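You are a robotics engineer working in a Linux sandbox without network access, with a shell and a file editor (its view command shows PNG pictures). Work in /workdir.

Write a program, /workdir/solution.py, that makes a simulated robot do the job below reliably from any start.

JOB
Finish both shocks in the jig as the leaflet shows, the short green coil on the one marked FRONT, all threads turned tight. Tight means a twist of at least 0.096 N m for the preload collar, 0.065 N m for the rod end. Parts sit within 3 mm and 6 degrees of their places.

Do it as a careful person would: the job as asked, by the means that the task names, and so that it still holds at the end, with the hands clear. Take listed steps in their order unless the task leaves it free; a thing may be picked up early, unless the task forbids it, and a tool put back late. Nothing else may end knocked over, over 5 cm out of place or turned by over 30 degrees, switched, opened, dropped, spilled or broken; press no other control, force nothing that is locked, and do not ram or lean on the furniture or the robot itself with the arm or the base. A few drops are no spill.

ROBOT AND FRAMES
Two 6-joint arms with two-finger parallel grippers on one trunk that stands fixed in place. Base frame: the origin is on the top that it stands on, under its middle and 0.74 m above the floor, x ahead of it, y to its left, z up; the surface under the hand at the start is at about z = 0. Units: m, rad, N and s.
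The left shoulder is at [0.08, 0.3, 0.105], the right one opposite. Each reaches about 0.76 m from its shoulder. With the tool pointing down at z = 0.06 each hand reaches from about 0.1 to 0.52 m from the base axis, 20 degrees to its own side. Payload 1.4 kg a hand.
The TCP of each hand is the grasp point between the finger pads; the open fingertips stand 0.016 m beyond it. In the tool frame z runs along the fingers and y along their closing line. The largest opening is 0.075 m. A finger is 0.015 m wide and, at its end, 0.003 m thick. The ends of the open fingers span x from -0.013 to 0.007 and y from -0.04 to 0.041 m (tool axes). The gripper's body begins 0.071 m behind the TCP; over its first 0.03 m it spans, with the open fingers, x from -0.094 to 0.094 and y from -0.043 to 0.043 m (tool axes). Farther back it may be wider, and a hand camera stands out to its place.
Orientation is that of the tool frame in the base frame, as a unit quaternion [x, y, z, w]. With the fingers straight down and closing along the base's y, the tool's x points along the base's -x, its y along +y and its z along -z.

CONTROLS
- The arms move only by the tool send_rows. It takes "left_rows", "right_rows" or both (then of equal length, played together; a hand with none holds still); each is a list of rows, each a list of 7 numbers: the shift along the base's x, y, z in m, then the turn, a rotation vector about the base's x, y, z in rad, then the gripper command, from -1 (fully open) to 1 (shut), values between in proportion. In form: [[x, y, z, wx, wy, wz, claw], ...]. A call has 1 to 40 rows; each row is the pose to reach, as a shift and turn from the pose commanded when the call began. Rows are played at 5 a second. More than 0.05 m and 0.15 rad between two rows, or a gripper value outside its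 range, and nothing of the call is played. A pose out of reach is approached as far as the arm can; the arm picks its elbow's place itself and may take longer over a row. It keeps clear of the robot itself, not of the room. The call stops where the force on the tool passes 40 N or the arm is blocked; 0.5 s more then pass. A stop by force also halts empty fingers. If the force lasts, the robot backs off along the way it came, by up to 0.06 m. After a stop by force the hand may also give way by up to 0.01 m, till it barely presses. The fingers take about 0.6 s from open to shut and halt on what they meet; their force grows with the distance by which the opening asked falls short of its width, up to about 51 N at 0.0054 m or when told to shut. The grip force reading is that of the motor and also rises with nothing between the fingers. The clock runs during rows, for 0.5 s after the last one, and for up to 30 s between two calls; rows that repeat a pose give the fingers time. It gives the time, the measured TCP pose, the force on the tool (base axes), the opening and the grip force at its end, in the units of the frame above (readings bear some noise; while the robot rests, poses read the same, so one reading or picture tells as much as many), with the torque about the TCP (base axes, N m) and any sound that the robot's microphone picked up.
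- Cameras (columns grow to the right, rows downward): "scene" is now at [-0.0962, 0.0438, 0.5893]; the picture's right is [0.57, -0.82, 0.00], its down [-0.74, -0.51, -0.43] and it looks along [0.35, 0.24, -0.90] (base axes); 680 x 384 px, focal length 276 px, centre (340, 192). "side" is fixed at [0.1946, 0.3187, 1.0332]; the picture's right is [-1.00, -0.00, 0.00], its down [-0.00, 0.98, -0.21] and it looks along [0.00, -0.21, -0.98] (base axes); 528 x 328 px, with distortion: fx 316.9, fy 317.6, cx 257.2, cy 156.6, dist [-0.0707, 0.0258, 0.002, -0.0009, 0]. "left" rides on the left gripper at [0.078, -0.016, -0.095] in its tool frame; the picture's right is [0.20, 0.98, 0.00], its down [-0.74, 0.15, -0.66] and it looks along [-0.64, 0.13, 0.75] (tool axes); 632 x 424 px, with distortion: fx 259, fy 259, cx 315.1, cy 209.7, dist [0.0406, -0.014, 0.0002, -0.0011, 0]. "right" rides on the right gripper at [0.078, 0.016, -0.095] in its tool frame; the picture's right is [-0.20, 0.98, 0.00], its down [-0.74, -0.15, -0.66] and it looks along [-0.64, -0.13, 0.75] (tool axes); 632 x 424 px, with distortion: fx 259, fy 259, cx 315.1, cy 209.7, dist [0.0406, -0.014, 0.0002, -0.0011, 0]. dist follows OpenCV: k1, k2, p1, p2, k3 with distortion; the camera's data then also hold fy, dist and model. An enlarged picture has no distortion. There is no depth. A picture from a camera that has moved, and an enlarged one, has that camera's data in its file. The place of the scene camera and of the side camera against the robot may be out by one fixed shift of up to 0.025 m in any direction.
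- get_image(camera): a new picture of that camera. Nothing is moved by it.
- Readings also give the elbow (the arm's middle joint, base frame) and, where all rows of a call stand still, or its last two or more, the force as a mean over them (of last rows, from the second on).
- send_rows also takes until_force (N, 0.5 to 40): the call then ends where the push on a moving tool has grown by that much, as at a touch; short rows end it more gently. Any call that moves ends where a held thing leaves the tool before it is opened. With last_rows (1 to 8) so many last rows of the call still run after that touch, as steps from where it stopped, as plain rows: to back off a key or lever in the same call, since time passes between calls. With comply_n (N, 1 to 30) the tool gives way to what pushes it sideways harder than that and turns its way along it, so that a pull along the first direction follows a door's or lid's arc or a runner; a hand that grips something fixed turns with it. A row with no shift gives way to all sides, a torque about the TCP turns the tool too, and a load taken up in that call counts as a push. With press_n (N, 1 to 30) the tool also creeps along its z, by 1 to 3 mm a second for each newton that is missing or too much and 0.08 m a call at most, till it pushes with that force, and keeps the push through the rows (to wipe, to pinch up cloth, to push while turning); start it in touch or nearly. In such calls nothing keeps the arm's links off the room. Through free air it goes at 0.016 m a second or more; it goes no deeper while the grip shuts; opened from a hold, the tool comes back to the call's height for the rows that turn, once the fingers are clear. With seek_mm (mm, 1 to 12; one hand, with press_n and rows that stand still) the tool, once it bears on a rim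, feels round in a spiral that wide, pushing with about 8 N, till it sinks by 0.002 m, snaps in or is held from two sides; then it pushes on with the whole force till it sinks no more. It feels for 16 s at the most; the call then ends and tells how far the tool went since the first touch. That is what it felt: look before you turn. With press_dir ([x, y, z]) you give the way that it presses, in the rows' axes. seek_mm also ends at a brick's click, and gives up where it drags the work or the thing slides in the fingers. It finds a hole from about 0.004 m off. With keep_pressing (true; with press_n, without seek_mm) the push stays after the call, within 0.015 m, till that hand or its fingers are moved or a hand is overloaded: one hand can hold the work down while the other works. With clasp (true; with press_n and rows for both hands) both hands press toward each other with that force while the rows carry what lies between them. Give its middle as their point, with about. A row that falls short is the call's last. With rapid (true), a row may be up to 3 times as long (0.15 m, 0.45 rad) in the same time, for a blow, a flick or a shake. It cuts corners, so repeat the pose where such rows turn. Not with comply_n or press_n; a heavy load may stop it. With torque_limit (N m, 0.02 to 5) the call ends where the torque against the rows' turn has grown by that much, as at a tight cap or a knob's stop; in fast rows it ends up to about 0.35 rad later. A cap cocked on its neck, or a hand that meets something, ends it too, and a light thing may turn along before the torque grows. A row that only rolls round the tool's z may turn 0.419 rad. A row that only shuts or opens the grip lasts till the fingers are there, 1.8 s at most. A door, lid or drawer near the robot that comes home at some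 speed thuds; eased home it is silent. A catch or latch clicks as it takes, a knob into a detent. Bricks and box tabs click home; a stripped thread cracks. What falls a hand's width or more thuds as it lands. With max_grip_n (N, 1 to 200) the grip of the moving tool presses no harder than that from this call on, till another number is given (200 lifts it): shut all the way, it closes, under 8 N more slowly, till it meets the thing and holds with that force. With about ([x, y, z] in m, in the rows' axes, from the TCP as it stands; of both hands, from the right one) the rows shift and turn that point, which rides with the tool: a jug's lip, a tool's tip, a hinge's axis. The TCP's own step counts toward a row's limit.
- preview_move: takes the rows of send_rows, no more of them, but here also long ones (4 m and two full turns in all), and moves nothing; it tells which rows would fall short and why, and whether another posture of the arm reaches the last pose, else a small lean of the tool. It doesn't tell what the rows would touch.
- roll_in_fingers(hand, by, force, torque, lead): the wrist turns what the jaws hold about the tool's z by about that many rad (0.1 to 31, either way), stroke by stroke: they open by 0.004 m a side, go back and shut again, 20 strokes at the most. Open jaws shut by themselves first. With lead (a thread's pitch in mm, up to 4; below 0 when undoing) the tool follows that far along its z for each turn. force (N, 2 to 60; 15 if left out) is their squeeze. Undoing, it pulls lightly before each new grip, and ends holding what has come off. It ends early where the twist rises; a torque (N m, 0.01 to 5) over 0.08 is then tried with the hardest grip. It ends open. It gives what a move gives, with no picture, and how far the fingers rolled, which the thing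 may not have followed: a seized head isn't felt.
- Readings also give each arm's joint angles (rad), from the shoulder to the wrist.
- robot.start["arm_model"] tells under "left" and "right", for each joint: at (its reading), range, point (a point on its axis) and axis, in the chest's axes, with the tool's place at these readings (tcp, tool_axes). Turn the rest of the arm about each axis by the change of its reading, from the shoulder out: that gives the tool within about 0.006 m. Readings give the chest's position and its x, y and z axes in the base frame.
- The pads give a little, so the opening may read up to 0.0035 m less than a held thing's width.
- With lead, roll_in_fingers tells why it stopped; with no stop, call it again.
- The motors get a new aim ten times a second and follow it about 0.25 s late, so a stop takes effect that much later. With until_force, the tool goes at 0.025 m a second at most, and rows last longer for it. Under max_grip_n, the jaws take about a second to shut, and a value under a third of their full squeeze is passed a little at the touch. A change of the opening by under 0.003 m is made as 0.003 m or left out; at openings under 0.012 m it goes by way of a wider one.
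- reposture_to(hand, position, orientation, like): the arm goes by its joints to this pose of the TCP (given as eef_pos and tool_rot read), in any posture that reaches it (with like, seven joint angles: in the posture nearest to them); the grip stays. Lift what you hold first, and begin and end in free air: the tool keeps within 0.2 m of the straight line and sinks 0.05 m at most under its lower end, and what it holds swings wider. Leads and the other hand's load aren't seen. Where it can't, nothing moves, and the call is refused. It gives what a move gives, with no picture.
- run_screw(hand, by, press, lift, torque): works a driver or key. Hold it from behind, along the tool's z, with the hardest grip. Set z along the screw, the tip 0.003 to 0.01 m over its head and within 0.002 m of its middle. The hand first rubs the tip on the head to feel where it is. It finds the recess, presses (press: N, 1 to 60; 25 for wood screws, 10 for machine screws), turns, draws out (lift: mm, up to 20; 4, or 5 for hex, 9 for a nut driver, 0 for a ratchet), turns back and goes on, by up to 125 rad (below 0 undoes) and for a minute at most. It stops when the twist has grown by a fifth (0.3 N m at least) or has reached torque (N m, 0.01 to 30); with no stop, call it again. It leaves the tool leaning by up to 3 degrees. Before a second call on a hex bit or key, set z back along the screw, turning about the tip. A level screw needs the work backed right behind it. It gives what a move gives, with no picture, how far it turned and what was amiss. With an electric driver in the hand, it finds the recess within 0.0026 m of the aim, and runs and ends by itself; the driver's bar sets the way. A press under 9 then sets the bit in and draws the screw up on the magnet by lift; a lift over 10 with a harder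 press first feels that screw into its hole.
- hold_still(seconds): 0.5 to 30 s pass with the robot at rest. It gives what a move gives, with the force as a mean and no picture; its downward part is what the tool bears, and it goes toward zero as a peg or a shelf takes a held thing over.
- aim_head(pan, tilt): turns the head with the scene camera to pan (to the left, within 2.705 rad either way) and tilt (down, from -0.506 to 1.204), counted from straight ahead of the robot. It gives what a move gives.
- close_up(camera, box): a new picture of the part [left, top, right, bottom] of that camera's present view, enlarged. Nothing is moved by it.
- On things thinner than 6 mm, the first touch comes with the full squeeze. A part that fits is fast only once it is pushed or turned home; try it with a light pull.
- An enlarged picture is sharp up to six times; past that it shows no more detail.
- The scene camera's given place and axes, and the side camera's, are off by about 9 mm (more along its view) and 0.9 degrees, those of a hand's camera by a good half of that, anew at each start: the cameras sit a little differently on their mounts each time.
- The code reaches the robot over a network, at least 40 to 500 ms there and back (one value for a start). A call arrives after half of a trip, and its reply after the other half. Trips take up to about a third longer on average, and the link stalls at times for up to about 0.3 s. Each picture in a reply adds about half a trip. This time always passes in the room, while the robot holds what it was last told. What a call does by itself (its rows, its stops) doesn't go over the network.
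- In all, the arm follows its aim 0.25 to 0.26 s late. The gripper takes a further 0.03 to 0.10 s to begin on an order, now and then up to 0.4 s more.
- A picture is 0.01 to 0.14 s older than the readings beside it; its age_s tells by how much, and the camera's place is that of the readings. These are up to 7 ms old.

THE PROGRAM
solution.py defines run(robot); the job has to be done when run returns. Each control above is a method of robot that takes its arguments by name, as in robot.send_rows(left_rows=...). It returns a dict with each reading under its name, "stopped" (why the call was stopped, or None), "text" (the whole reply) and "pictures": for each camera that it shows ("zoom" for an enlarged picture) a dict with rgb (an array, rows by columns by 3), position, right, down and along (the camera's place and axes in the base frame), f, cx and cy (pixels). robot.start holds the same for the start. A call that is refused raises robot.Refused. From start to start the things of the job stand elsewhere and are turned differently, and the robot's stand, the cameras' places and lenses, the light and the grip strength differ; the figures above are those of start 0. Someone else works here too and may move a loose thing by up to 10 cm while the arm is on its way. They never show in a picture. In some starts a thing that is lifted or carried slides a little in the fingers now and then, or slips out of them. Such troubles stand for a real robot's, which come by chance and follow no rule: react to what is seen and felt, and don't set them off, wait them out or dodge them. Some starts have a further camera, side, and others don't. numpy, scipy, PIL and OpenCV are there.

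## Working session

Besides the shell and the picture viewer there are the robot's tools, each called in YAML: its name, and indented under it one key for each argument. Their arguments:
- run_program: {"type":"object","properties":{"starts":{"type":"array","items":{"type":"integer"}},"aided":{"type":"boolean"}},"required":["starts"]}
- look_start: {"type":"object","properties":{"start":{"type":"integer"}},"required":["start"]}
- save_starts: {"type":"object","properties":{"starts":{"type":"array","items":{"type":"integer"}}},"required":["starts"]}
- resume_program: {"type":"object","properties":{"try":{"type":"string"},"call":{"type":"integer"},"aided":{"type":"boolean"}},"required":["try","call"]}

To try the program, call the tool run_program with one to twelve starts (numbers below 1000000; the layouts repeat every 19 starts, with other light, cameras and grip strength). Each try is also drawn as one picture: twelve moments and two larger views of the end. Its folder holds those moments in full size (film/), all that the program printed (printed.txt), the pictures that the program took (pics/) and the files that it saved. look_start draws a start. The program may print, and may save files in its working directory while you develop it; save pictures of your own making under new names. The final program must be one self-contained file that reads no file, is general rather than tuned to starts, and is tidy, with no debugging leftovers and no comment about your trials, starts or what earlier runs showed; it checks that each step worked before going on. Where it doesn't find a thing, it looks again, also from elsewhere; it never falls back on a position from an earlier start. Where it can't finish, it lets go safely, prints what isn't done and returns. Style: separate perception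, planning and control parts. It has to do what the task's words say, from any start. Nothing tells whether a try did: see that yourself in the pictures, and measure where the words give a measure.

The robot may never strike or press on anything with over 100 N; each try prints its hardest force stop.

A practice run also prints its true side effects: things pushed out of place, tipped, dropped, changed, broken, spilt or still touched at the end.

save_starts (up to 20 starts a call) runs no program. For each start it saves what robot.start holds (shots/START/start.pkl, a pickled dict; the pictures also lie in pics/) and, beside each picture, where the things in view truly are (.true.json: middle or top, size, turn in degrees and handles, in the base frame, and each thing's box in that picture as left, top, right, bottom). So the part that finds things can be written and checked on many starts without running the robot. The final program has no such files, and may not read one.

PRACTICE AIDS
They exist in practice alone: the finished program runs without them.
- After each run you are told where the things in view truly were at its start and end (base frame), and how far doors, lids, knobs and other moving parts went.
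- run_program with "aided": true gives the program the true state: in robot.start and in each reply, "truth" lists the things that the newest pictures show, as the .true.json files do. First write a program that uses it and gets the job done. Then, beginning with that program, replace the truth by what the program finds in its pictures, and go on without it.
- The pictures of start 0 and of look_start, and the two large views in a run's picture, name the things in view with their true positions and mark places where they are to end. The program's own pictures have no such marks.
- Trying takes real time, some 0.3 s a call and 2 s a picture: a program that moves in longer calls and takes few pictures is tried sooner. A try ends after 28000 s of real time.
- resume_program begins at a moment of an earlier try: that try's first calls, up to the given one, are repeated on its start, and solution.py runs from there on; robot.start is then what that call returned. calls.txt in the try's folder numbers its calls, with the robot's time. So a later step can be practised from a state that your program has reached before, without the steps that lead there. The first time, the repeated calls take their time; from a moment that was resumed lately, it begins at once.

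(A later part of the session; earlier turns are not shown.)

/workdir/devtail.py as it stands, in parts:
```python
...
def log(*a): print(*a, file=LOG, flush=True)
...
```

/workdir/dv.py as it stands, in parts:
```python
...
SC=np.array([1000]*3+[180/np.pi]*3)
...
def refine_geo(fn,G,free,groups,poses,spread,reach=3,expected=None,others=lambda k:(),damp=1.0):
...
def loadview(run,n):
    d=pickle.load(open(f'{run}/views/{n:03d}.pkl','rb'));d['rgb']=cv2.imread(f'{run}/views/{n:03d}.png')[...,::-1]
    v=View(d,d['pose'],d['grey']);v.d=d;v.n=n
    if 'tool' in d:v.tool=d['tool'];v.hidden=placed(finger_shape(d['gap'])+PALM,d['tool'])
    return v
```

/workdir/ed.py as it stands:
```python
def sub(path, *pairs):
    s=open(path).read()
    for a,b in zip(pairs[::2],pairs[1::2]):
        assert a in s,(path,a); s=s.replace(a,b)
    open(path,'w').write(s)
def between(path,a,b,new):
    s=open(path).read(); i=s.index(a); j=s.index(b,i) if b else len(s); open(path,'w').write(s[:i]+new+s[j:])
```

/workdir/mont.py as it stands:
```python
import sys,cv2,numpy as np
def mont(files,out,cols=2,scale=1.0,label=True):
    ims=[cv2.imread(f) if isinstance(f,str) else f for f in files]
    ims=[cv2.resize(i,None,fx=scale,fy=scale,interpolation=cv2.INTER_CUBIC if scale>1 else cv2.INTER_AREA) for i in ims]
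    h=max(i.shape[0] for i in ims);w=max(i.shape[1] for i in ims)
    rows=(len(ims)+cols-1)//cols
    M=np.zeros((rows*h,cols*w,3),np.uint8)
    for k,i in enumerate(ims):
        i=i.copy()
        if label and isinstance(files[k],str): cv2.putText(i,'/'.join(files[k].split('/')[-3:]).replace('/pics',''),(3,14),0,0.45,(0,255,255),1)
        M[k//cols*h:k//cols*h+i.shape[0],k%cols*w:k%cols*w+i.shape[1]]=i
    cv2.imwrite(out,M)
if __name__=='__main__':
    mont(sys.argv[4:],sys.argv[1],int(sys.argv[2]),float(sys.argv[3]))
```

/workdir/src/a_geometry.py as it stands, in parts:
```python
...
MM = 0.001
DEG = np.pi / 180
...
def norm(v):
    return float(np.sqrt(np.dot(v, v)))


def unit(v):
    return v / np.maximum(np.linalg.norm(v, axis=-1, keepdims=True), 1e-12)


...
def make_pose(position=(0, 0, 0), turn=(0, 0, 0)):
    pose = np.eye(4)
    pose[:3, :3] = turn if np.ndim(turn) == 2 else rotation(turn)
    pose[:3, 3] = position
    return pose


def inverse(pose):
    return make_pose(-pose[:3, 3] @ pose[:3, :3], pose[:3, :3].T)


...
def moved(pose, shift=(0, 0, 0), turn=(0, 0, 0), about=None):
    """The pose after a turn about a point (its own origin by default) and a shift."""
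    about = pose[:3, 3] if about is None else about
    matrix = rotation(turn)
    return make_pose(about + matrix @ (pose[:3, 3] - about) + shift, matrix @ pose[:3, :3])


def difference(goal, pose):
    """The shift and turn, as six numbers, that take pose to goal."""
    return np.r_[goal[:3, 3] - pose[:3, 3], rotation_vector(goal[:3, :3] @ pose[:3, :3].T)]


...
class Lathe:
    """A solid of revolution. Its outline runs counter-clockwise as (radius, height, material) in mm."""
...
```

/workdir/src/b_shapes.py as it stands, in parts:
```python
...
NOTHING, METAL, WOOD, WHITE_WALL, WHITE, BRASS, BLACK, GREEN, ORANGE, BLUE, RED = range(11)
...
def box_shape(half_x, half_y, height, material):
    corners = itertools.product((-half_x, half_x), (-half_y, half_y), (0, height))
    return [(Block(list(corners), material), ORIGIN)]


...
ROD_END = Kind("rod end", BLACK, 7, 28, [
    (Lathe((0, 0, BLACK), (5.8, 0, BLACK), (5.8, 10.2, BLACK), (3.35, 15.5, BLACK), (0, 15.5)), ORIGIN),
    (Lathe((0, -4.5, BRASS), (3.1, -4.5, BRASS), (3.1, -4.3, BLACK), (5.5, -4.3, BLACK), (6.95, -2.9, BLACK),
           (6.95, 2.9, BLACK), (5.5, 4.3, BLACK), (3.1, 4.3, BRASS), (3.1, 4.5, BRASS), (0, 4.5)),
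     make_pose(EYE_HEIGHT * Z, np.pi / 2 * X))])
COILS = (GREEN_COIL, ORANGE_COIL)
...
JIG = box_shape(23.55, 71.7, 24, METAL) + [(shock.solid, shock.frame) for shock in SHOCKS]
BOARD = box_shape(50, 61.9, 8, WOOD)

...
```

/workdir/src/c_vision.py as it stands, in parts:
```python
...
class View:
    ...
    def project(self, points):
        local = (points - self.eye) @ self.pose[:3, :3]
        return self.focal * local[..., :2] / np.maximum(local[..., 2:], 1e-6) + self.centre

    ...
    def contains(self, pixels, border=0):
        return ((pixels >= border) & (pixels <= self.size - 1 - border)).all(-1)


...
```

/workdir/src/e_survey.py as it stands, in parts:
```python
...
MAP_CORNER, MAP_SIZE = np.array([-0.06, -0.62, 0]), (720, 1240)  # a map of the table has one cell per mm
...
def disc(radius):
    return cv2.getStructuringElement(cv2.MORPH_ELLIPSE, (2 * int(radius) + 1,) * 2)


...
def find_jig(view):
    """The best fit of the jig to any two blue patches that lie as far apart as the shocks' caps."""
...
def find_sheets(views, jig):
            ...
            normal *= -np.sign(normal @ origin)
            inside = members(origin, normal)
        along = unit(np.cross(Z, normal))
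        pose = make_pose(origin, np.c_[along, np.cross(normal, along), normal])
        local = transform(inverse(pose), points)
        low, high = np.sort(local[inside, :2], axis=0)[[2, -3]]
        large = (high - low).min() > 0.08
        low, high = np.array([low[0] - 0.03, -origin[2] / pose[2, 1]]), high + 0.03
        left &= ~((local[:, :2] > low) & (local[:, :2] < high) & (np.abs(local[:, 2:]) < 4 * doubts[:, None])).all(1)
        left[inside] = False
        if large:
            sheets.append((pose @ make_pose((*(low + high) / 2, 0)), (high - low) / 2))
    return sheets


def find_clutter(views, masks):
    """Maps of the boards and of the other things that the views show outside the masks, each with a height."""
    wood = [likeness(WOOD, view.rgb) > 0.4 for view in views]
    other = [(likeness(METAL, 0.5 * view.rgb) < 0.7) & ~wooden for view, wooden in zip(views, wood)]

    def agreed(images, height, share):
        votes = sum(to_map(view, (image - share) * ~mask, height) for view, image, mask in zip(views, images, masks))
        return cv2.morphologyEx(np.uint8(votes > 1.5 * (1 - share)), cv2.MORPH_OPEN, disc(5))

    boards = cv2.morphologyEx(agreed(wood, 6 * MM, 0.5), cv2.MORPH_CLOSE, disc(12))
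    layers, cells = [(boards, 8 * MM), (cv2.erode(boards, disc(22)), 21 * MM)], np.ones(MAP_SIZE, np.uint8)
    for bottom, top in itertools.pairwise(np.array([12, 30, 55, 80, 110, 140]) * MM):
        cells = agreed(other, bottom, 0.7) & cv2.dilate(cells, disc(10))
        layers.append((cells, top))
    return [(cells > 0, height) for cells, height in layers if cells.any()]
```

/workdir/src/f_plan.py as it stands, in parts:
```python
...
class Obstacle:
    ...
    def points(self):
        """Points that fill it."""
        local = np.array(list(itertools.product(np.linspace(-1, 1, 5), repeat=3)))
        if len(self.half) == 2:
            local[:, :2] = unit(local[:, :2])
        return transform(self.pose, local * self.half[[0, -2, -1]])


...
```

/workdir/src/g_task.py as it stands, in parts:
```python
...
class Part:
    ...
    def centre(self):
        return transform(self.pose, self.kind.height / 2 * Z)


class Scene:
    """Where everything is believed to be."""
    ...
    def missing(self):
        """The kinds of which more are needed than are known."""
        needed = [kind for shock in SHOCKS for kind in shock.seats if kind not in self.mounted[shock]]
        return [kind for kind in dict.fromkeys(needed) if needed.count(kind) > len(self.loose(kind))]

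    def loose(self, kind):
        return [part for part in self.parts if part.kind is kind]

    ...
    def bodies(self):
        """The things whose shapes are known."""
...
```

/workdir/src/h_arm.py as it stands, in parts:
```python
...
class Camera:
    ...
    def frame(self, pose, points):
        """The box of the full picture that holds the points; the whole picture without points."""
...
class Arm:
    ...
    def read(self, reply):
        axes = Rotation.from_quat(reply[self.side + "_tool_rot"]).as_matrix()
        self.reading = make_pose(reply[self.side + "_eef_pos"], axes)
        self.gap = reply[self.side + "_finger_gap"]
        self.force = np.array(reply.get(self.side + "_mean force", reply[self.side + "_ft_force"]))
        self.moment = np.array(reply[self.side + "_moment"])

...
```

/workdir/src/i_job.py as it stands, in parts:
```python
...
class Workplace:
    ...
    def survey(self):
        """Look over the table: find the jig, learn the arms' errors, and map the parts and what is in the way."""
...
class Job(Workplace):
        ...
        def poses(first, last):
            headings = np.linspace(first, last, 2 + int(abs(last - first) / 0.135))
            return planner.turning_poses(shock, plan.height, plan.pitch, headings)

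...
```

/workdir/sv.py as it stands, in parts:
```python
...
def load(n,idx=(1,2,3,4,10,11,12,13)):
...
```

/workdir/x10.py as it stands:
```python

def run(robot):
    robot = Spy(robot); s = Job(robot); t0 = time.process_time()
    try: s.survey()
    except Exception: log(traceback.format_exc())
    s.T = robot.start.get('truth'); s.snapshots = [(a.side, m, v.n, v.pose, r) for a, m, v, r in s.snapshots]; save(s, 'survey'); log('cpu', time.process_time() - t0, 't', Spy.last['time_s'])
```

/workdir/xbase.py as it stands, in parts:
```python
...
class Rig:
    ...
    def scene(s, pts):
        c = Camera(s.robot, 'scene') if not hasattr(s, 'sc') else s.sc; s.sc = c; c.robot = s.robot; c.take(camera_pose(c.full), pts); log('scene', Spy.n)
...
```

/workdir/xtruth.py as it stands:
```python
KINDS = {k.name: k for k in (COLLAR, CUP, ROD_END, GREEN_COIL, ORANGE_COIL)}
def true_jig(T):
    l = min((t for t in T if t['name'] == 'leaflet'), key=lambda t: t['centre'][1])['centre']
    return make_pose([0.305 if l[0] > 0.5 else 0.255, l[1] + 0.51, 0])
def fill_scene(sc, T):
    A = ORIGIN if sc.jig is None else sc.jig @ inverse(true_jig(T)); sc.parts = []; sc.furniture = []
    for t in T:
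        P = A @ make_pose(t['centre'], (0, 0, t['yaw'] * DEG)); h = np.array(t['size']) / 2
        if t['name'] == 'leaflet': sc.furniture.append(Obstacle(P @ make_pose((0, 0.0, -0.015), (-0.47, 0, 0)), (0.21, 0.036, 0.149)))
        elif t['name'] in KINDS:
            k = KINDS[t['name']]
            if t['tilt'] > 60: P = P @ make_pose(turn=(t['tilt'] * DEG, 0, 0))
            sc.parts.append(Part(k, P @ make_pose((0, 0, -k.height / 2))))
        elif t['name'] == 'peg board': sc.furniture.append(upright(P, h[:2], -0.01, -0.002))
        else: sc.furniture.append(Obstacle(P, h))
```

View /workdir/v/a.png

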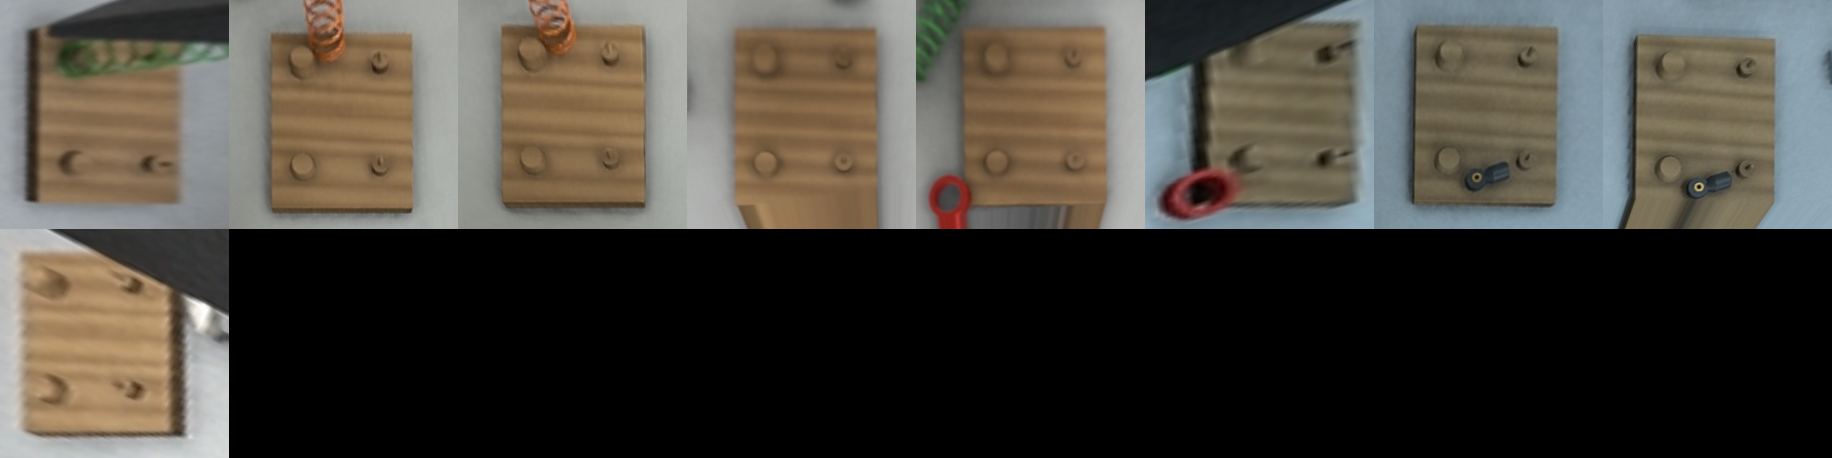

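```bash
cd /workdir && python3 - <<'E'
exec(open('ed.py').read())
between('src/e_survey.py','    boards = cv2.morph','    for bottom, top in','''    boards = cv2.dilate(cv2.morphologyEx(agreed(wood, 7 * MM, 0.45), cv2.MORPH_CLOSE, disc(4)), disc(1))
    pegs = np.zeros_like(boards)
    for contour in cv2.findContours(boards, cv2.RETR_EXTERNAL, cv2.CHAIN_APPROX_SIMPLE)[0]:
        corners = cv2.boxPoints(cv2.minAreaRect(contour))
        sides = np.array(sorted(corners[1:3] - corners[:2], key=norm))
        if np.abs(np.linalg.norm(sides, axis=1) - BOARD_SIZE).max() < 12:
            cv2.fillConvexPoly(boards, cv2.convexHull(contour), 1)
            for place in corners.mean(0) + PEG_PLACES @ unit(sides):
                cv2.circle(pegs, place.round().astype(int), PEG_RADIUS, 1, -1)
        else:
            pegs |= cv2.erode(cv2.fillPoly(0 * pegs, [contour], 1), disc(10))
    layers, cells = [(boards, 8 * MM), (pegs, 19 * MM)], np.ones(MAP_SIZE, np.uint8)
''')
sub('src/b_shapes.py','BOARD = box_shape(50, 61.9, 8, WOOD)','''BOARD_SIZE, PEG_RADIUS = (100, 124), 9  # mm
PEG_PLACES = np.array(list(itertools.product((-27, 27), (-40, -31, 31, 40))))  # for either way round''')
sub('src/e_survey.py','''        left &= ~((local[:, :2] > low) & (local[:, :2] < high) & (np.abs(local[:, 2:]) < 4 * doubts[:, None])).all(1)
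        left[inside] = False
        if large:
''','''        left[inside] = False
        if large:
            left &= (local[:, 0] < low[0]) | (local[:, 0] > high[0]) | (np.abs(local[:, 2]) > 0.08)
''')
E
./mk.sh xtruth.py xjob.py x10.py
```

```text
(no output)
```

run_program:
  starts: [40,44,53]
  aided: true

```text
start 40: the program ran to its end; ended at 180 s after 143 calls; force stops 0; side effects: none; picture: runs/028_start40/film.png
truly, at the start (base frame, m): short green coil middle [0.252, -0.039, 0.026], turned 162.0 degrees; spring cup middle [0.253, 0.159, 0.009], turned -144.0 degrees; long orange coil middle [0.26, 0.386, 0.042], turned -141.0 degrees; spring cup middle [0.052, 0.067, 0.006], turned 66.0 degrees; preload collar middle [0.33, -0.179, 0.005], turned 10.0 degrees; rod end middle [0.352, -0.17, 0.006], turned 3.0 degrees; preload collar middle [0.172, -0.008, 0.005], turned 87.0 degrees; rod end middle [0.334, -0.09, 0.006], turned 63.0 degrees; stripped gear middle [0.259, -0.285, 0.02], turned -90.0 degrees; leaflet middle [0.497, 0.076, 0.133], turned -84.0 degrees; peg board middle [0.235, 0.238, 0.01], turned -90.0 degrees; gear board middle [0.215, -0.285, 0.011], turned -90.0 degrees; peg board middle [0.22, -0.122, 0.01], turned -85.0 degrees; leaflet middle [0.483, -0.449, 0.133], turned -91.0 degrees; new gear middle [0.171, -0.285, 0.02], turned -90.0 degrees; mug middle [0.52, 0.45, 0.048], turned 130.0 degrees
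truly, at the end (base frame, m): short green coil middle [0.252, -0.039, 0.026], turned 162.0 degrees; spring cup middle [0.253, 0.159, 0.009], turned -144.0 degrees; long orange coil middle [0.26, 0.386, 0.042], turned -141.0 degrees; spring cup middle [0.052, 0.067, 0.006], turned 66.0 degrees; preload collar middle [0.33, -0.179, 0.005], turned 10.0 degrees; rod end middle [0.352, -0.17, 0.006], turned 3.0 degrees; preload collar middle [0.172, -0.008, 0.005], turned 87.0 degrees; rod end middle [0.334, -0.09, 0.006], turned 63.0 degrees; peg board middle [0.235, 0.238, 0.01], turned -90.0 degrees; peg board middle [0.22, -0.122, 0.01], turned -85.0 degrees; new gear middle [0.171, -0.285, 0.02], turned -90.0 degrees; mug middle [0.52, 0.45, 0.048], turned 130.0 degrees; gear board middle [0.215, -0.285, 0.011], turned -90.0 degrees; stripped gear middle [0.259, -0.285, 0.02], turned -90.0 degrees; leaflet middle [0.497, 0.076, 0.133], turned -84.0 degrees

start 44: the program ran to its end; ended at 206 s after 145 calls; force stops 0; side effects: none; picture: runs/028_start44/film.png
truly, at the start (base frame, m): short green coil middle [0.23, -0.138, 0.042], turned -79.0 degrees; spring cup middle [0.349, -0.126, 0.006], turned 154.0 degrees; long orange coil middle [0.307, 0.175, 0.05], turned -117.0 degrees; spring cup middle [0.313, 0.301, 0.006], turned -99.0 degrees; preload collar middle [0.252, 0.009, 0.005], turned 72.0 degrees; rod end middle [0.344, -0.01, 0.006], turned 35.0 degrees; preload collar middle [0.177, 0.214, 0.005], turned -10.0 degrees; rod end middle [0.366, 0.235, 0.006], turned 89.0 degrees; stripped gear middle [0.309, -0.335, 0.02], turned -90.0 degrees; gear board middle [0.265, -0.335, 0.011], turned -90.0 degrees; peg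 board middle [0.285, 0.188, 0.01], turned -90.0 degrees; new gear middle [0.221, -0.335, 0.02], turned -90.0 degrees; mug middle [0.57, 0.4, 0.048], turned 130.0 degrees; leaflet middle [0.529, -0.5, 0.133], turned -90.0 degrees; peg board middle [0.198, -0.172, 0.01], turned -79.0 degrees; leaflet middle [0.534, -0.008, 0.133], turned -87.0 degrees
truly, at the end (base frame, m): short green coil middle [0.23, -0.138, 0.042], turned -79.0 degrees; spring cup middle [0.349, -0.126, 0.006], turned 154.0 degrees; long orange coil middle [0.307, 0.175, 0.05], turned -117.0 degrees; spring cup middle [0.313, 0.301, 0.006], turned -99.0 degrees; preload collar middle [0.252, 0.009, 0.005], turned 72.0 degrees; rod end middle [0.344, -0.01, 0.006], turned 35.0 degrees; preload collar middle [0.177, 0.214, 0.005], turned -10.0 degrees; rod end middle [0.366, 0.235, 0.006], turned 89.0 degrees; stripped gear middle [0.309, -0.335, 0.02], turned -90.0 degrees; new gear middle [0.221, -0.335, 0.02], turned -90.0 degrees; gear board middle [0.265, -0.335, 0.011], turned -90.0 degrees; peg board middle [0.198, -0.172, 0.01], turned -79.0 degrees; peg board middle [0.285, 0.188, 0.01], turned -90.0 degrees; leaflet middle [0.529, -0.5, 0.133], turned -90.0 degrees; mug middle [0.57, 0.4, 0.048], turned 130.0 degrees; scrap tray middle [0.332, -0.67, 0.012], turned -90.0 degrees

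start 53: the program ran to its end; ended at 135 s after 122 calls; force stops 0; side effects: none; picture: runs/028_start53/film.png
truly, at the start (base frame, m): short green coil middle [0.343, -0.208, 0.013], turned -116.0 degrees; spring cup middle [0.153, -0.253, 0.006], turned -130.0 degrees; long orange coil middle [0.351, 0.2, 0.042], turned 129.0 degrees; spring cup middle [0.215, -0.102, 0.006], turned -132.0 degrees; preload collar middle [0.225, -0.224, 0.009], turned -49.0 degrees; rod end middle [0.396, -0.359, 0.006], turned -57.0 degrees; preload collar middle [0.186, 0.236, 0.005], turned -81.0 degrees; rod end middle [0.224, 0.109, 0.014], turned -170.0 degrees; peg board middle [0.286, -0.281, 0.01], turned -87.0 degrees; stripped gear middle [0.309, -0.435, 0.02], turned -90.0 degrees; gear board middle [0.265, -0.435, 0.011], turned -90.0 degrees; new gear middle [0.221, -0.435, 0.02], turned -90.0 degrees; mug middle [0.57, 0.3, 0.048], turned 130.0 degrees; leaflet middle [0.472, -0.102, 0.133], turned -88.0 degrees; peg board middle [0.27, 0.102, 0.01], turned -96.0 degrees; leaflet middle [0.529, -0.6, 0.133], turned -90.0 degrees
truly, at the end (base frame, m): short green coil middle [0.343, -0.208, 0.013], turned -116.0 degrees; spring cup middle [0.153, -0.253, 0.006], turned -130.0 degrees; long orange coil middle [0.351, 0.2, 0.042], turned 129.0 degrees; spring cup middle [0.215, -0.102, 0.006], turned -132.0 degrees; preload collar middle [0.225, -0.224, 0.009], turned -49.0 degrees; rod end middle [0.396, -0.359, 0.006], turned -57.0 degrees; preload collar middle [0.186, 0.236, 0.005], turned -81.0 degrees; rod end middle [0.224, 0.109, 0.014], turned -170.0 degrees; peg board middle [0.286, -0.281, 0.01], turned -87.0 degrees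; stripped gear middle [0.309, -0.435, 0.02], turned -90.0 degrees; gear board middle [0.265, -0.435, 0.011], turned -90.0 degrees; leaflet middle [0.472, -0.102, 0.133], turned -88.0 degrees; peg board middle [0.27, 0.102, 0.01], turned -96.0 degrees; leaflet middle [0.529, -0.6, 0.133], turned -90.0 degrees
```

```bash
cd /workdir && cat > ls.py <<'E'
exec(open('/workdir/dv.py').read())
import types,os
exec(open('/workdir/xtruth.py').read())
class U(pickle.Unpickler):
    def find_class(s,m,n): return globals()[n] if n in globals() and not m.startswith(('numpy','builtins','scipy')) else super().find_class(m,n)
def job(path): return U(open(path,'rb')).load()[0]
def snaps(r,s):
    out=[]
    for side,m,n,pose,robot in s.snapshots:
        v=loadview(r,n);v.moved(pose@inverse(v.pose));v.robot=robot;out.append(v)
    return out
def short(k): return k.name.split()[-2 if k in COILS else -1]
def plan_map(s,T=None):
    sc=s.scene;im=np.full((*MAP_SIZE,3),255,np.uint8)
    for c in sc.clutter: im[c.aside==0]=cv2.applyColorMap(np.uint8([[c.half[2]/0.14*255+30]]),cv2.COLORMAP_JET)[0,0]
    t=Scene(sc.calibration)
    if T: fill_scene(t,T)
    for O,col in ((t.bodies(),(0,0,0)),(sc.bodies(),(0,160,0))):
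      for o in O: cv2.polylines(im,[cv2.convexHull(np.int32((o.points()-MAP_CORNER)[:,1::-1]*1000))],True,col,2)
    return im[::-1,::-1]
E
cat > t15.py <<'E'
exec(open('ls.py').read())
ims=[]
for r in sorted(glob.glob(f'runs/{sys.argv[1]}_*')):
    s=job(r+'/survey.pkl');t=Scene(s.calibration);fill_scene(t,s.T);o=[]
    for p in s.scene.parts:
        q=min(t.loose(p.kind),key=lambda q:norm(q.centre-p.centre),default=p);c=q.pose[:3,2]@p.pose[:3,2]
        o.append('%s:%.0f/%.0f'%(short(p.kind),norm(q.centre-p.centre)*1000,np.arccos(min(1,abs(c) if p.kind in COILS else c))/DEG))
    print(r[14:],len(s.snapshots)-16,len(s.calibration.sightings),(difference(s.scene.jig,true_jig(s.T))*SC)[[0,1,5]].round(1),*o,[short(k) for k in s.scene.missing()],open(r+'/log.txt').read().count('!!'));ims.append(plan_map(s,s.T))
mont(ims,'v/a.png',3 if len(ims)<7 else 4,0.5 if len(ims)<7 else .38)
E
python3 t15.py 028; cut -c1-150 runs/028_start53/log.txt | head -90
```

```text
40 16 13 [ 8.2 -0.6 -0.9] collar:2/2 cup:1/23 end:2/0 collar:3/1 end:2/3 green:6/21 orange:9/0 cup:4/0 [] 0
44 22 15 [13.1 -2.8 -0.8] collar:2/1 collar:5/15 green:8/2 cup:1/0 cup:7/1 end:7/2 orange:8/3 ['end'] 0
53 12 13 [-5.2 -1.3 -0.7] green:5/1 collar:3/0 end:4/1 orange:6/1 collar:4/11 cup:4/1 end:6/12 cup:4/1 [] 0
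4 find_jig  -> Fit(0.00,0,<[0. 0. 0.] z[0. 0. 1.]>)
6 find_jig  -> Fit(0.00,0,<[0. 0. 0.] z[0. 0. 1.]>)
9 find_jig  -> Fit(0.00,0,<[0. 0. 0.] z[0. 0. 1.]>)
11 find_jig  -> Fit(0.39,15,<[264.5 -53.3  34.8] z[ 0.02 -0.01  1.  ]>)
13 find_jig  -> Fit(0.88,82,<[ 292.9 -109.5   11.2] z[0.04 0.07 1.  ]>)
14 find_jig  -> Fit(0.94,145,<[ 292.7 -109.8   10.6] z[0.05 0.07 1.  ]>)
16 find_jig  -> Fit(0.83,89,<[ 304.3 -109.8   20.2] z[0.01 0.07 1.  ]>)
17 find_jig  -> Fit(0.85,155,<[ 303.7 -109.2   20.6] z[0.02 0.07 1.  ]>)
19 find_jig  -> Fit(0.00,0,<[0. 0. 0.] z[0. 0. 1.]>)
22 find_jig  -> Fit(0.00,0,<[0. 0. 0.] z[0. 0. 1.]>)
23 fit_fingers  -> Fit(0.95,679,<[-0.6  4.5  0.7] z[-0.01 -0.01  1.  ]>)
26 find_jig  -> Fit(0.00,0,<[0. 0. 0.] z[0. 0. 1.]>)
28 find_jig  -> Fit(0.90,99,<[ 317.5 -102.5    3.7] z[-0.04  0.02  1.  ]>)
29 find_jig  -> Fit(0.96,181,<[ 316.7 -103.3    4.5] z[-0.03  0.03  1.  ]>)
32 find_jig  -> Fit(0.92,89,<[316.5 -94.2  13. ] z[-0.04 -0.01  1.  ]>)
33 find_jig  -> Fit(0.91,157,<[316.3 -94.3  13.1] z[-0.04 -0.01  1.  ]>)
35 find_jig  -> Fit(0.94,106,<[311.3 -87.8  16.2] z[-0.03 -0.04  1.  ]>)
36 find_jig  -> Fit(0.89,123,<[311.4 -87.8  16.1] z[-0.02 -0.04  1.  ]>)
38 find_jig  -> Fit(0.00,0,<[0. 0. 0.] z[0. 0. 1.]>)
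40 find_jig  -> Fit(0.00,0,<[0. 0. 0.] z[0. 0. 1.]>)
42 find_jig  -> Fit(0.00,0,<[0. 0. 0.] z[0. 0. 1.]>)
45 find_jig  -> Fit(0.00,0,<[0. 0. 0.] z[0. 0. 1.]>)
46 fit_fingers  -> Fit(0.94,660,<[ 2.4 -3.2 -5.7] z[-0.    0.01  1.  ]>)
47 add_jig  -> Fit(0.96,181,<[ 316.7 -103.3    4.5] z[-0.03  0.03  1.  ]>)[-0.   0.   0.   0.  -0.1  0. ]
47 add_jig  -> Fit(0.91,157,<[316.3 -94.3  13.1] z[-0.04 -0.01  1.  ]>)[-0.   0.6  0.6  1.1  2.9 -0.8]
47 add_jig  -> Fit(0.94,145,<[ 292.7 -109.8   10.6] z[0.05 0.07 1.  ]>)[-0.1  0.   0.   0.  -0.2  0.1]
47 add_jig  -> Fit(0.85,155,<[ 303.7 -109.2   20.6] z[0.02 0.07 1.  ]>)[ 0.  -0.5 -0.7 -2.5  1.5 -1.5]
47 add_jig  -> Fit(0.89,123,<[311.4 -87.8  16.1] z[-0.02 -0.04  1.  ]>)[-0.2  1.4  1.4  3.   2.5 -0.4]
49 visit [ 0.3  -0.09  0.05] -> left
50 find_jig  -> Fit(0.72,128,<[295.2 -93.6   0. ] z[0. 0. 1.]>)
50 add_jig  -> Fit(0.72,128,<[295.2 -93.6   0. ] z[0. 0. 1.]>)[ 2.1 -0.3 -0.2  0.1 -3.5 -0.7]
51 visit [ 0.3  -0.09  0.05] -> left
52 find_jig  -> Fit(0.71,127,<[298.3 -90.    0. ] z[0. 0. 1.]>)
52 add_jig  -> Fit(0.71,127,<[298.3 -90.    0. ] z[0. 0. 1.]>)[ 0.8 -0.1 -0.1 -0.1 -1.5  1.3]
53 visit [ 0.3  -0.09  0.05] -> left
54 find_jig  -> Fit(0.73,128,<[299.1 -91.    0.7] z[-0.  0.  1.]>)
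54 add_jig  -> Fit(0.73,128,<[299.1 -91.    0.7] z[-0.  0.  1.]>)[ 0.7  0.1  0.2  0.8 -2.   1. ]
55 visit [ 0.3  -0.09  0.05] -> left
56 find_jig  -> Fit(0.84,167,<[300.2 -91.9   1.6] z[0.   0.01 1.  ]>)
56 add_jig  -> Fit(0.84,167,<[300.2 -91.9   1.6] z[0.   0.01 1.  ]>)[-0.2  0.4  0.7  2.6 -2.6  1.5]
58 visit [ 0.3  -0.09  0.05] -> right
59 find_jig  -> Fit(0.76,155,<[294.5 -94.3  -5.1] z[0.03 0.01 1.  ]>)
59 add_jig  -> Fit(0.76,155,<[294.5 -94.3  -5.1] z[0.03 0.01 1.  ]>)[ 0.3 -0.5 -0.4 -1.6 -4.9  0.5]
60 visit [ 0.3  -0.09  0.05] -> right
61 find_jig  -> Fit(0.94,151,<[297.7 -91.2  -1.2] z[0.01 0.01 1.  ]>)
61 add_jig  -> Fit(0.94,151,<[297.7 -91.2  -1.2] z[0.01 0.01 1.  ]>)[-0.2 -0.3 -0.5 -1.6 -3.5  0.3]
62 visit [ 0.3  -0.09  0.05] -> right
63 find_jig  -> Fit(0.78,125,<[298.3 -88.5  -2.6] z[ 0.01 -0.    1.  ]>)
63 add_jig  -> Fit(0.78,125,<[298.3 -88.5  -2.6] z[ 0.01 -0.    1.  ]>)[-1.2 -1.2 -1.  -0.2  2.6  0.1]
64 visit [ 0.3  -0.09  0.05] -> right
65 find_jig  -> Fit(0.91,185,<[300.8 -89.6   1.8] z[ 0.   -0.01  1.  ]>)
65 add_jig  -> Fit(0.91,185,<[300.8 -89.6   1.8] z[ 0.   -0.01  1.  ]>)[ 0.5  0.7  0.9  1.7  1.1 -1.7]
65 > search [ 0.3  -0.09  0.  ] 0.3000 t=71
 66 visit [ 0.3  -0.1   0.01] -> right
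 68 fit_part preload collar -> Fit(0.55,80,<[ 218.1 -228.3    3.4] z[-0.07  0.37  0.93]>)
 69 fit_part short green coil -> Fit(0.90,253,<[ 367.4 -227.5    9. ] z[-0.89  0.45 -0.01]>)
 70 fit_part spring cup -> Fit(0.11,11,<[ 213.4 -113.9   13.8] z[-0.39  0.91 -0.12]>)
 71 fit_part spring cup -> Fit(0.20,18,<[ 273.8 -383.1    3.4] z[-0.06 -0.61  0.79]>)
 71 fit_part spring cup -> Fit(0.16,7,<[ 325.3 -490.9    0.5] z[ 0.05 -0.03  1.  ]>)
 72 fit_part rod end -> Fit(0.10,8,<[ 283.3 -428.     7.3] z[ 0.99  0.1  -0.07]>)
 73 fit_part rod end -> Fit(0.26,18,<[ 214.6 -225.5   -0.3] z[ 0.07 -0.04  1.  ]>)
 76 visit [0.3  0.05 0.01] -> left
 78 fit_part preload collar -> Fit(0.81,120,<[183.1 238.2   0.3] z[-0.01  0.    1.  ]>)
 79 fit_part rod end -> Fit(0.96,89,<[221.8  97.6  13.5] z[-0.15  0.98 -0.16]>)
 80 fit_part long orange coil -> Fit(0.79,240,<[349.4 201.2  -5.3] z[0.01 0.   1.  ]>)
 82 visit [ 0.43 -0.1   0.01] -> right
 84 fit_part preload collar -> Fit(0.65,125,<[ 217.5 -227.2    1.5] z[-0.16  0.11  0.98]>)
 85 fit_part spring cup -> Fit(0.17,9,<[ 137.4 -244.4   13.9] z[ 0.61 -0.78 -0.14]>)
 86 fit_part spring cup -> Fit(0.00,0,<[ 165.7 -124.8   14. ] z[-0.64 -0.77  0.  ]>)
 86 fit_part spring cup -> Fit(0.95,123,<[ 207.9 -104.8   -2. ] z[0.01 0.01 1.  ]>)
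 88 fit_part rod end -> Fit(0.30,31,<[ 213.6 -225.    -0.1] z[ 0.05 -0.16  0.99]>)
 89 fit_part rod end -> Fit(0.29,31,<[ 213.6 -224.9   -0.1] z[ 0.04 -0.16  0.99]>)
 90 fit_part rod end -> Fit(0.64,56,<[ 391.6 -351.1    7.5] z[-0.71 -0.7  -0.12]>)
 92 visit [0.43 0.03 0.01] -> left
 95 visit [ 0.43 -0.22  0.01] -> right
 98 visit [0.12 0.03 0.01] -> left
 101 fit_part spring cup -> Fit(0.05,1,<[170.7 149.3   0.1] z[-0.    0.01  1.  ]>)
 101 fit_part spring cup -> Fit(0.30,26,<[189.5 101.6  14. ] z[ 0.99 -0.1  -0.02]>)
 102 fit_part spring cup -> Fit(0.15,13,<[257.5 170.2  -0.1] z[-0.01 -0.16  0.99]>)
 102 fit_part spring cup -> Fit(0.15,4,<[320.  163.4  13.9] z[ 0.98 -0.17  0.02]>)
 103 fit_part spring cup -> Fit(0.13,9,<[259.  169.7   0.1] z[-0.04 -0.13  0.99]>)
 104 visit [0.45 0.1  0.01] -> left
 106 visit [ 0.1  -0.27  0.01] -> left
 107 visit [ 0.48 -0.15  0.01] -> None
 109 visit [ 0.43 -0.32  0.01] -> right
 111 fit_part spring cup -> Fit(0.21,23,<[ 301.3 -230.1    3.3] z[0.08 0.31 0.95]>)
 111 fit_part spring cup -> Fit(0.20,21,<[ 335.7 -189.5   13.6] z[-0.77 -0.63 -0.04]>)
 112 visit [ 0.35 -0.05  0.01] -> right
 114 visit [ 0.48 -0.02  0.01] -> None
 115 visit [ 0.33 -0.17  0.01] -> right
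```

View /workdir/v/a.png

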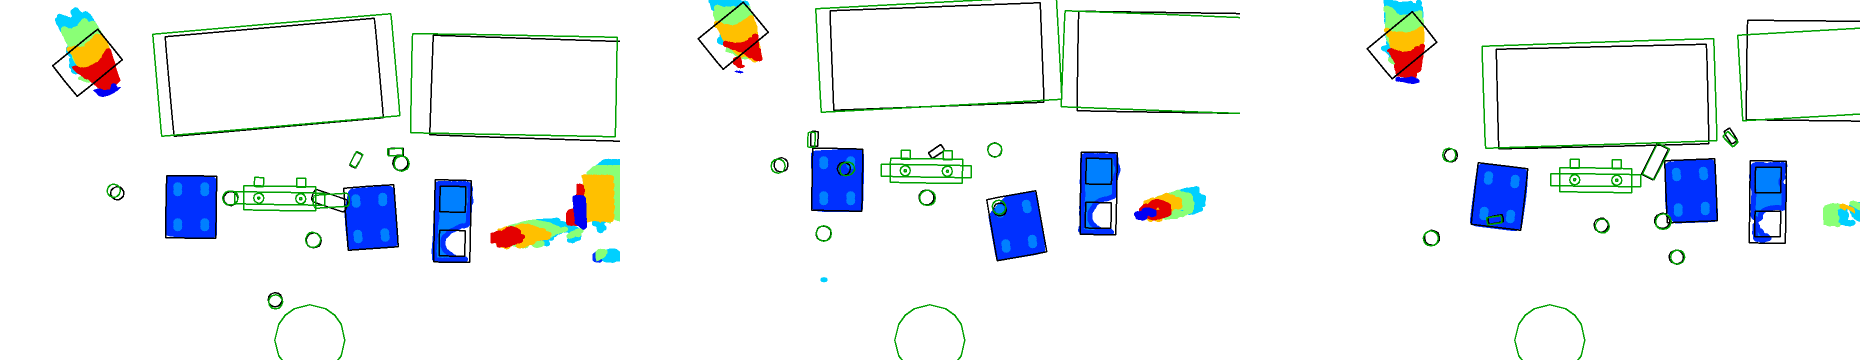

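```bash
cd /workdir && cat > t16.py <<'E'
exec(open('ls.py').read())
r='runs/028_start44';s=job(r+'/survey.pkl');t=Scene(s.calibration);fill_scene(t,s.T);p=min(t.loose(ROD_END),key=lambda p:p.centre[1]);ims=[]
C=[]
for f in sorted(glob.glob(r+'/views/*.pkl')):
    v=loadview(r,int(f[-7:-4]));u=v.project(p.centre);sc=v.focal/norm(v.eye-p.centre)*MM
    if v.n>48 and v.contains(u,20) and unit(v.eye-p.centre)[0]>-0.55: C.append((sc,v,u))
for sc,v,u in sorted(C,key=lambda c:-c[0])[:8]:
    k=4/sc;im=cv2.warpAffine(v.raw[...,::-1],np.array([[k,0,225-k*u[0]],[0,k,200-k*u[1]]]),(450,400),flags=cv2.INTER_CUBIC);cv2.putText(im,'%d %s'%(v.n,unit(v.eye-p.centre)),(3,14),0,.5,(0,255,255));ims.append(im)
mont(ims,'v/a.png',4,1)
E
python3 t16.py
```

```text
(no output)
```

View /workdir/v/a.png

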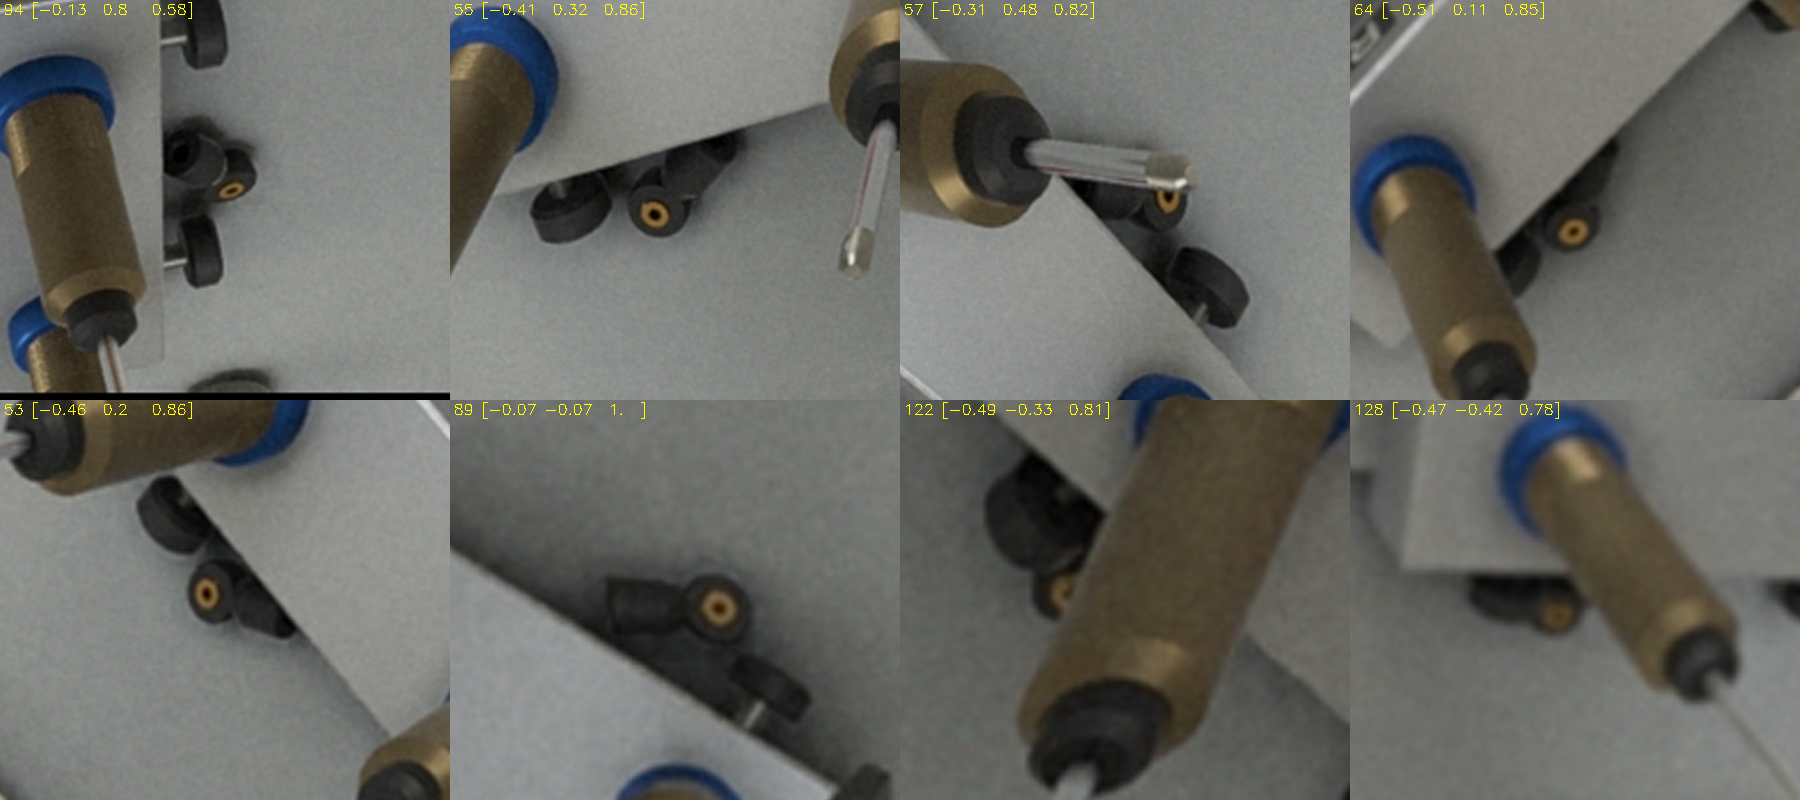

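```bash
cd /workdir && cat > t16.py <<'E'
exec(open('ls.py').read())
def fn(G,v=None):
    k=Lathe((0,G['a'],BLACK),(G['r'],G['a'],BLACK),(G['r'],G['b'],BLACK),(0,G['b']))
    return JIG+[(k,s.frame@make_pose(G['z']*MM*Z,np.pi/2*Y)) for s in SHOCKS]
groups=[];poses=[]
for r in glob.glob('runs/028_*'):
    for l in open(r+'/log.txt'):
        if 'add_jig' in l and int(l.split()[0])>48:
            v=loadview(r,int(l.split()[0])) if os.path.exists(r+'/views/%03d.pkl'%int(l.split()[0])) else None
            if v: f=find_jig(v);groups.append([v]);poses.append(f.pose)
G=dict(a=33,b=40,r=9,z=12)
for reach in (8,6,4,3,3): G,poses=refine_geo(fn,G,list(G),groups,poses,[.01]*3+[.05]*3,reach);print(G)
E
python3 t16.py | grep "'a'"
```

```text
{'a': 32.074, 'b': 38.378, 'r': 8.6, 'z': 13.196}
{'a': 31.864, 'b': 38.279, 'r': 8.563, 'z': 13.375}
{'a': 31.833, 'b': 38.243, 'r': 8.565, 'z': 13.375}
{'a': 31.846, 'b': 38.222, 'r': 8.572, 'z': 13.35}
{'a': 31.853, 'b': 38.205, 'r': 8.578, 'z': 13.347}
```

```bash
cd /workdir && cat t10.py; cat tab.py | head -20; ls shots
```

```text
exec(open('dv.py').read())
import json,types
exec(open('xtruth.py').read())
def mk(n):
    rb=types.SimpleNamespace(start=pickle.load(open(f'shots/{n}/start.pkl','rb')));T={}
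    for f in glob.glob(f'shots/{n}/pics/*.true.json'):
        d=json.load(open(f));d=d if isinstance(d,list) else d.get('things',d)
        for t in d:T[t['name'],tuple(t['centre'])]=t
    T=list(T.values());arms=[Arm(rb,h) for h in ('left','right')];sc=Scene(Calibration([a.model for a in arms]));sc.calibration.jig=true_jig(T);fill_scene(sc,T)
    return sc,Planner(sc,arms),T
if __name__=='__main__':
  for n in map(int,sys.argv[1:]):
    sc,pl,T=mk(n);out=[];t0=time.time()
    for step in range(4):
        for shock in SHOCKS:
            kind=list(shock.seats)[step];c=[p for p in sc.parts if p.kind is kind]
            P=[p for p in (pl.pick(p,shock) for p in c) if p]
            if not P: out.append('%s NONE%d'%(kind.name[-3:],len(c))+''.join(str((p.centre*1000).round()) for p in c))
            else:
                p=max(P,key=lambda p:p.score);sc.parts.remove(p.part);H=inverse(p.tool)@p.pose;o='%s %s%.1f/%d'%(kind.name[-3:]+('' if p.direct else '%d'%(p.width*1000)),p.arm.side[0],p.score,np.arctan2(-H[0,2],-H[2,2])/DEG)
                if not p.direct:
                    p.arm.held=Part(kind,H);R=pl.relay(p.arm,p.tool,shock)@H;p.arm.held=None;p=pl.pick(Part(kind,R),shock);H=inverse(p.tool)@p.pose
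                    o+='>%s%.1f/%d%s'%(p.arm.side[0],p.score,np.arctan2(-H[0,2],-H[2,2])/DEG,'' if p.direct else 'NO')
                out.append(o)
            sc.mounted[shock].append(kind)
            if step in (0,3):
                sw=lambda:getattr(pl.strokes(kind,shock),'sweep',0)/DEG
                if sw()<55:
                    b=pl.blocker(shock,lambda:sw()>55);out[-1]+='[%d %s]'%(sw(),b and b.part.kind.name[:5])
                    if b:
                        sc.parts.remove(b.part);b.arm.held=Part(b.part.kind,inverse(b.tool)@b.pose);sc.parts.append(Part(b.part.kind,pl.relay(b.arm,b.tool,FRONT)@b.arm.held.pose));b.arm.held=None
                out[-1]+='(%d)'%sw()
    print(n,' | '.join(out),'%.0fs'%(time.time()-t0),flush=True)
import json,glob,pickle,sys,numpy as np
for s in map(int,sys.argv[1:]):
    d=pickle.load(open(f'shots/{s}/start.pkl','rb'))
    T={}
    for f in glob.glob(f'shots/{s}/pics/*.true.json'):
        for t in json.load(open(f))['things']:
            T[(t['name'],tuple(t['centre']))]=t
    p=d['pictures']['scene']
    print('== start',s,'scene',p['position'],p['f'],p['rgb'].shape,d.get('head pan, tilt'),'side',d['pictures'].get('side',{}).get('position'),'hand f',d['pictures']['left']['f'],d['pictures']['left']['rgb'].shape, d['left_eef_pos'],d['right_eef_pos'])
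    for k in sorted(T):
        t=T[k]
        if 'gear' in k[0] and 'board' not in k[0]: continue
        print('   ',k[0],t['centre'],'yaw',t['yaw'],'tilt',t['tilt'],t['foot_top_z'])
0
1
10
11
12
13
14
15
16
17
18
2
3
4
5
6
7
8
9
```

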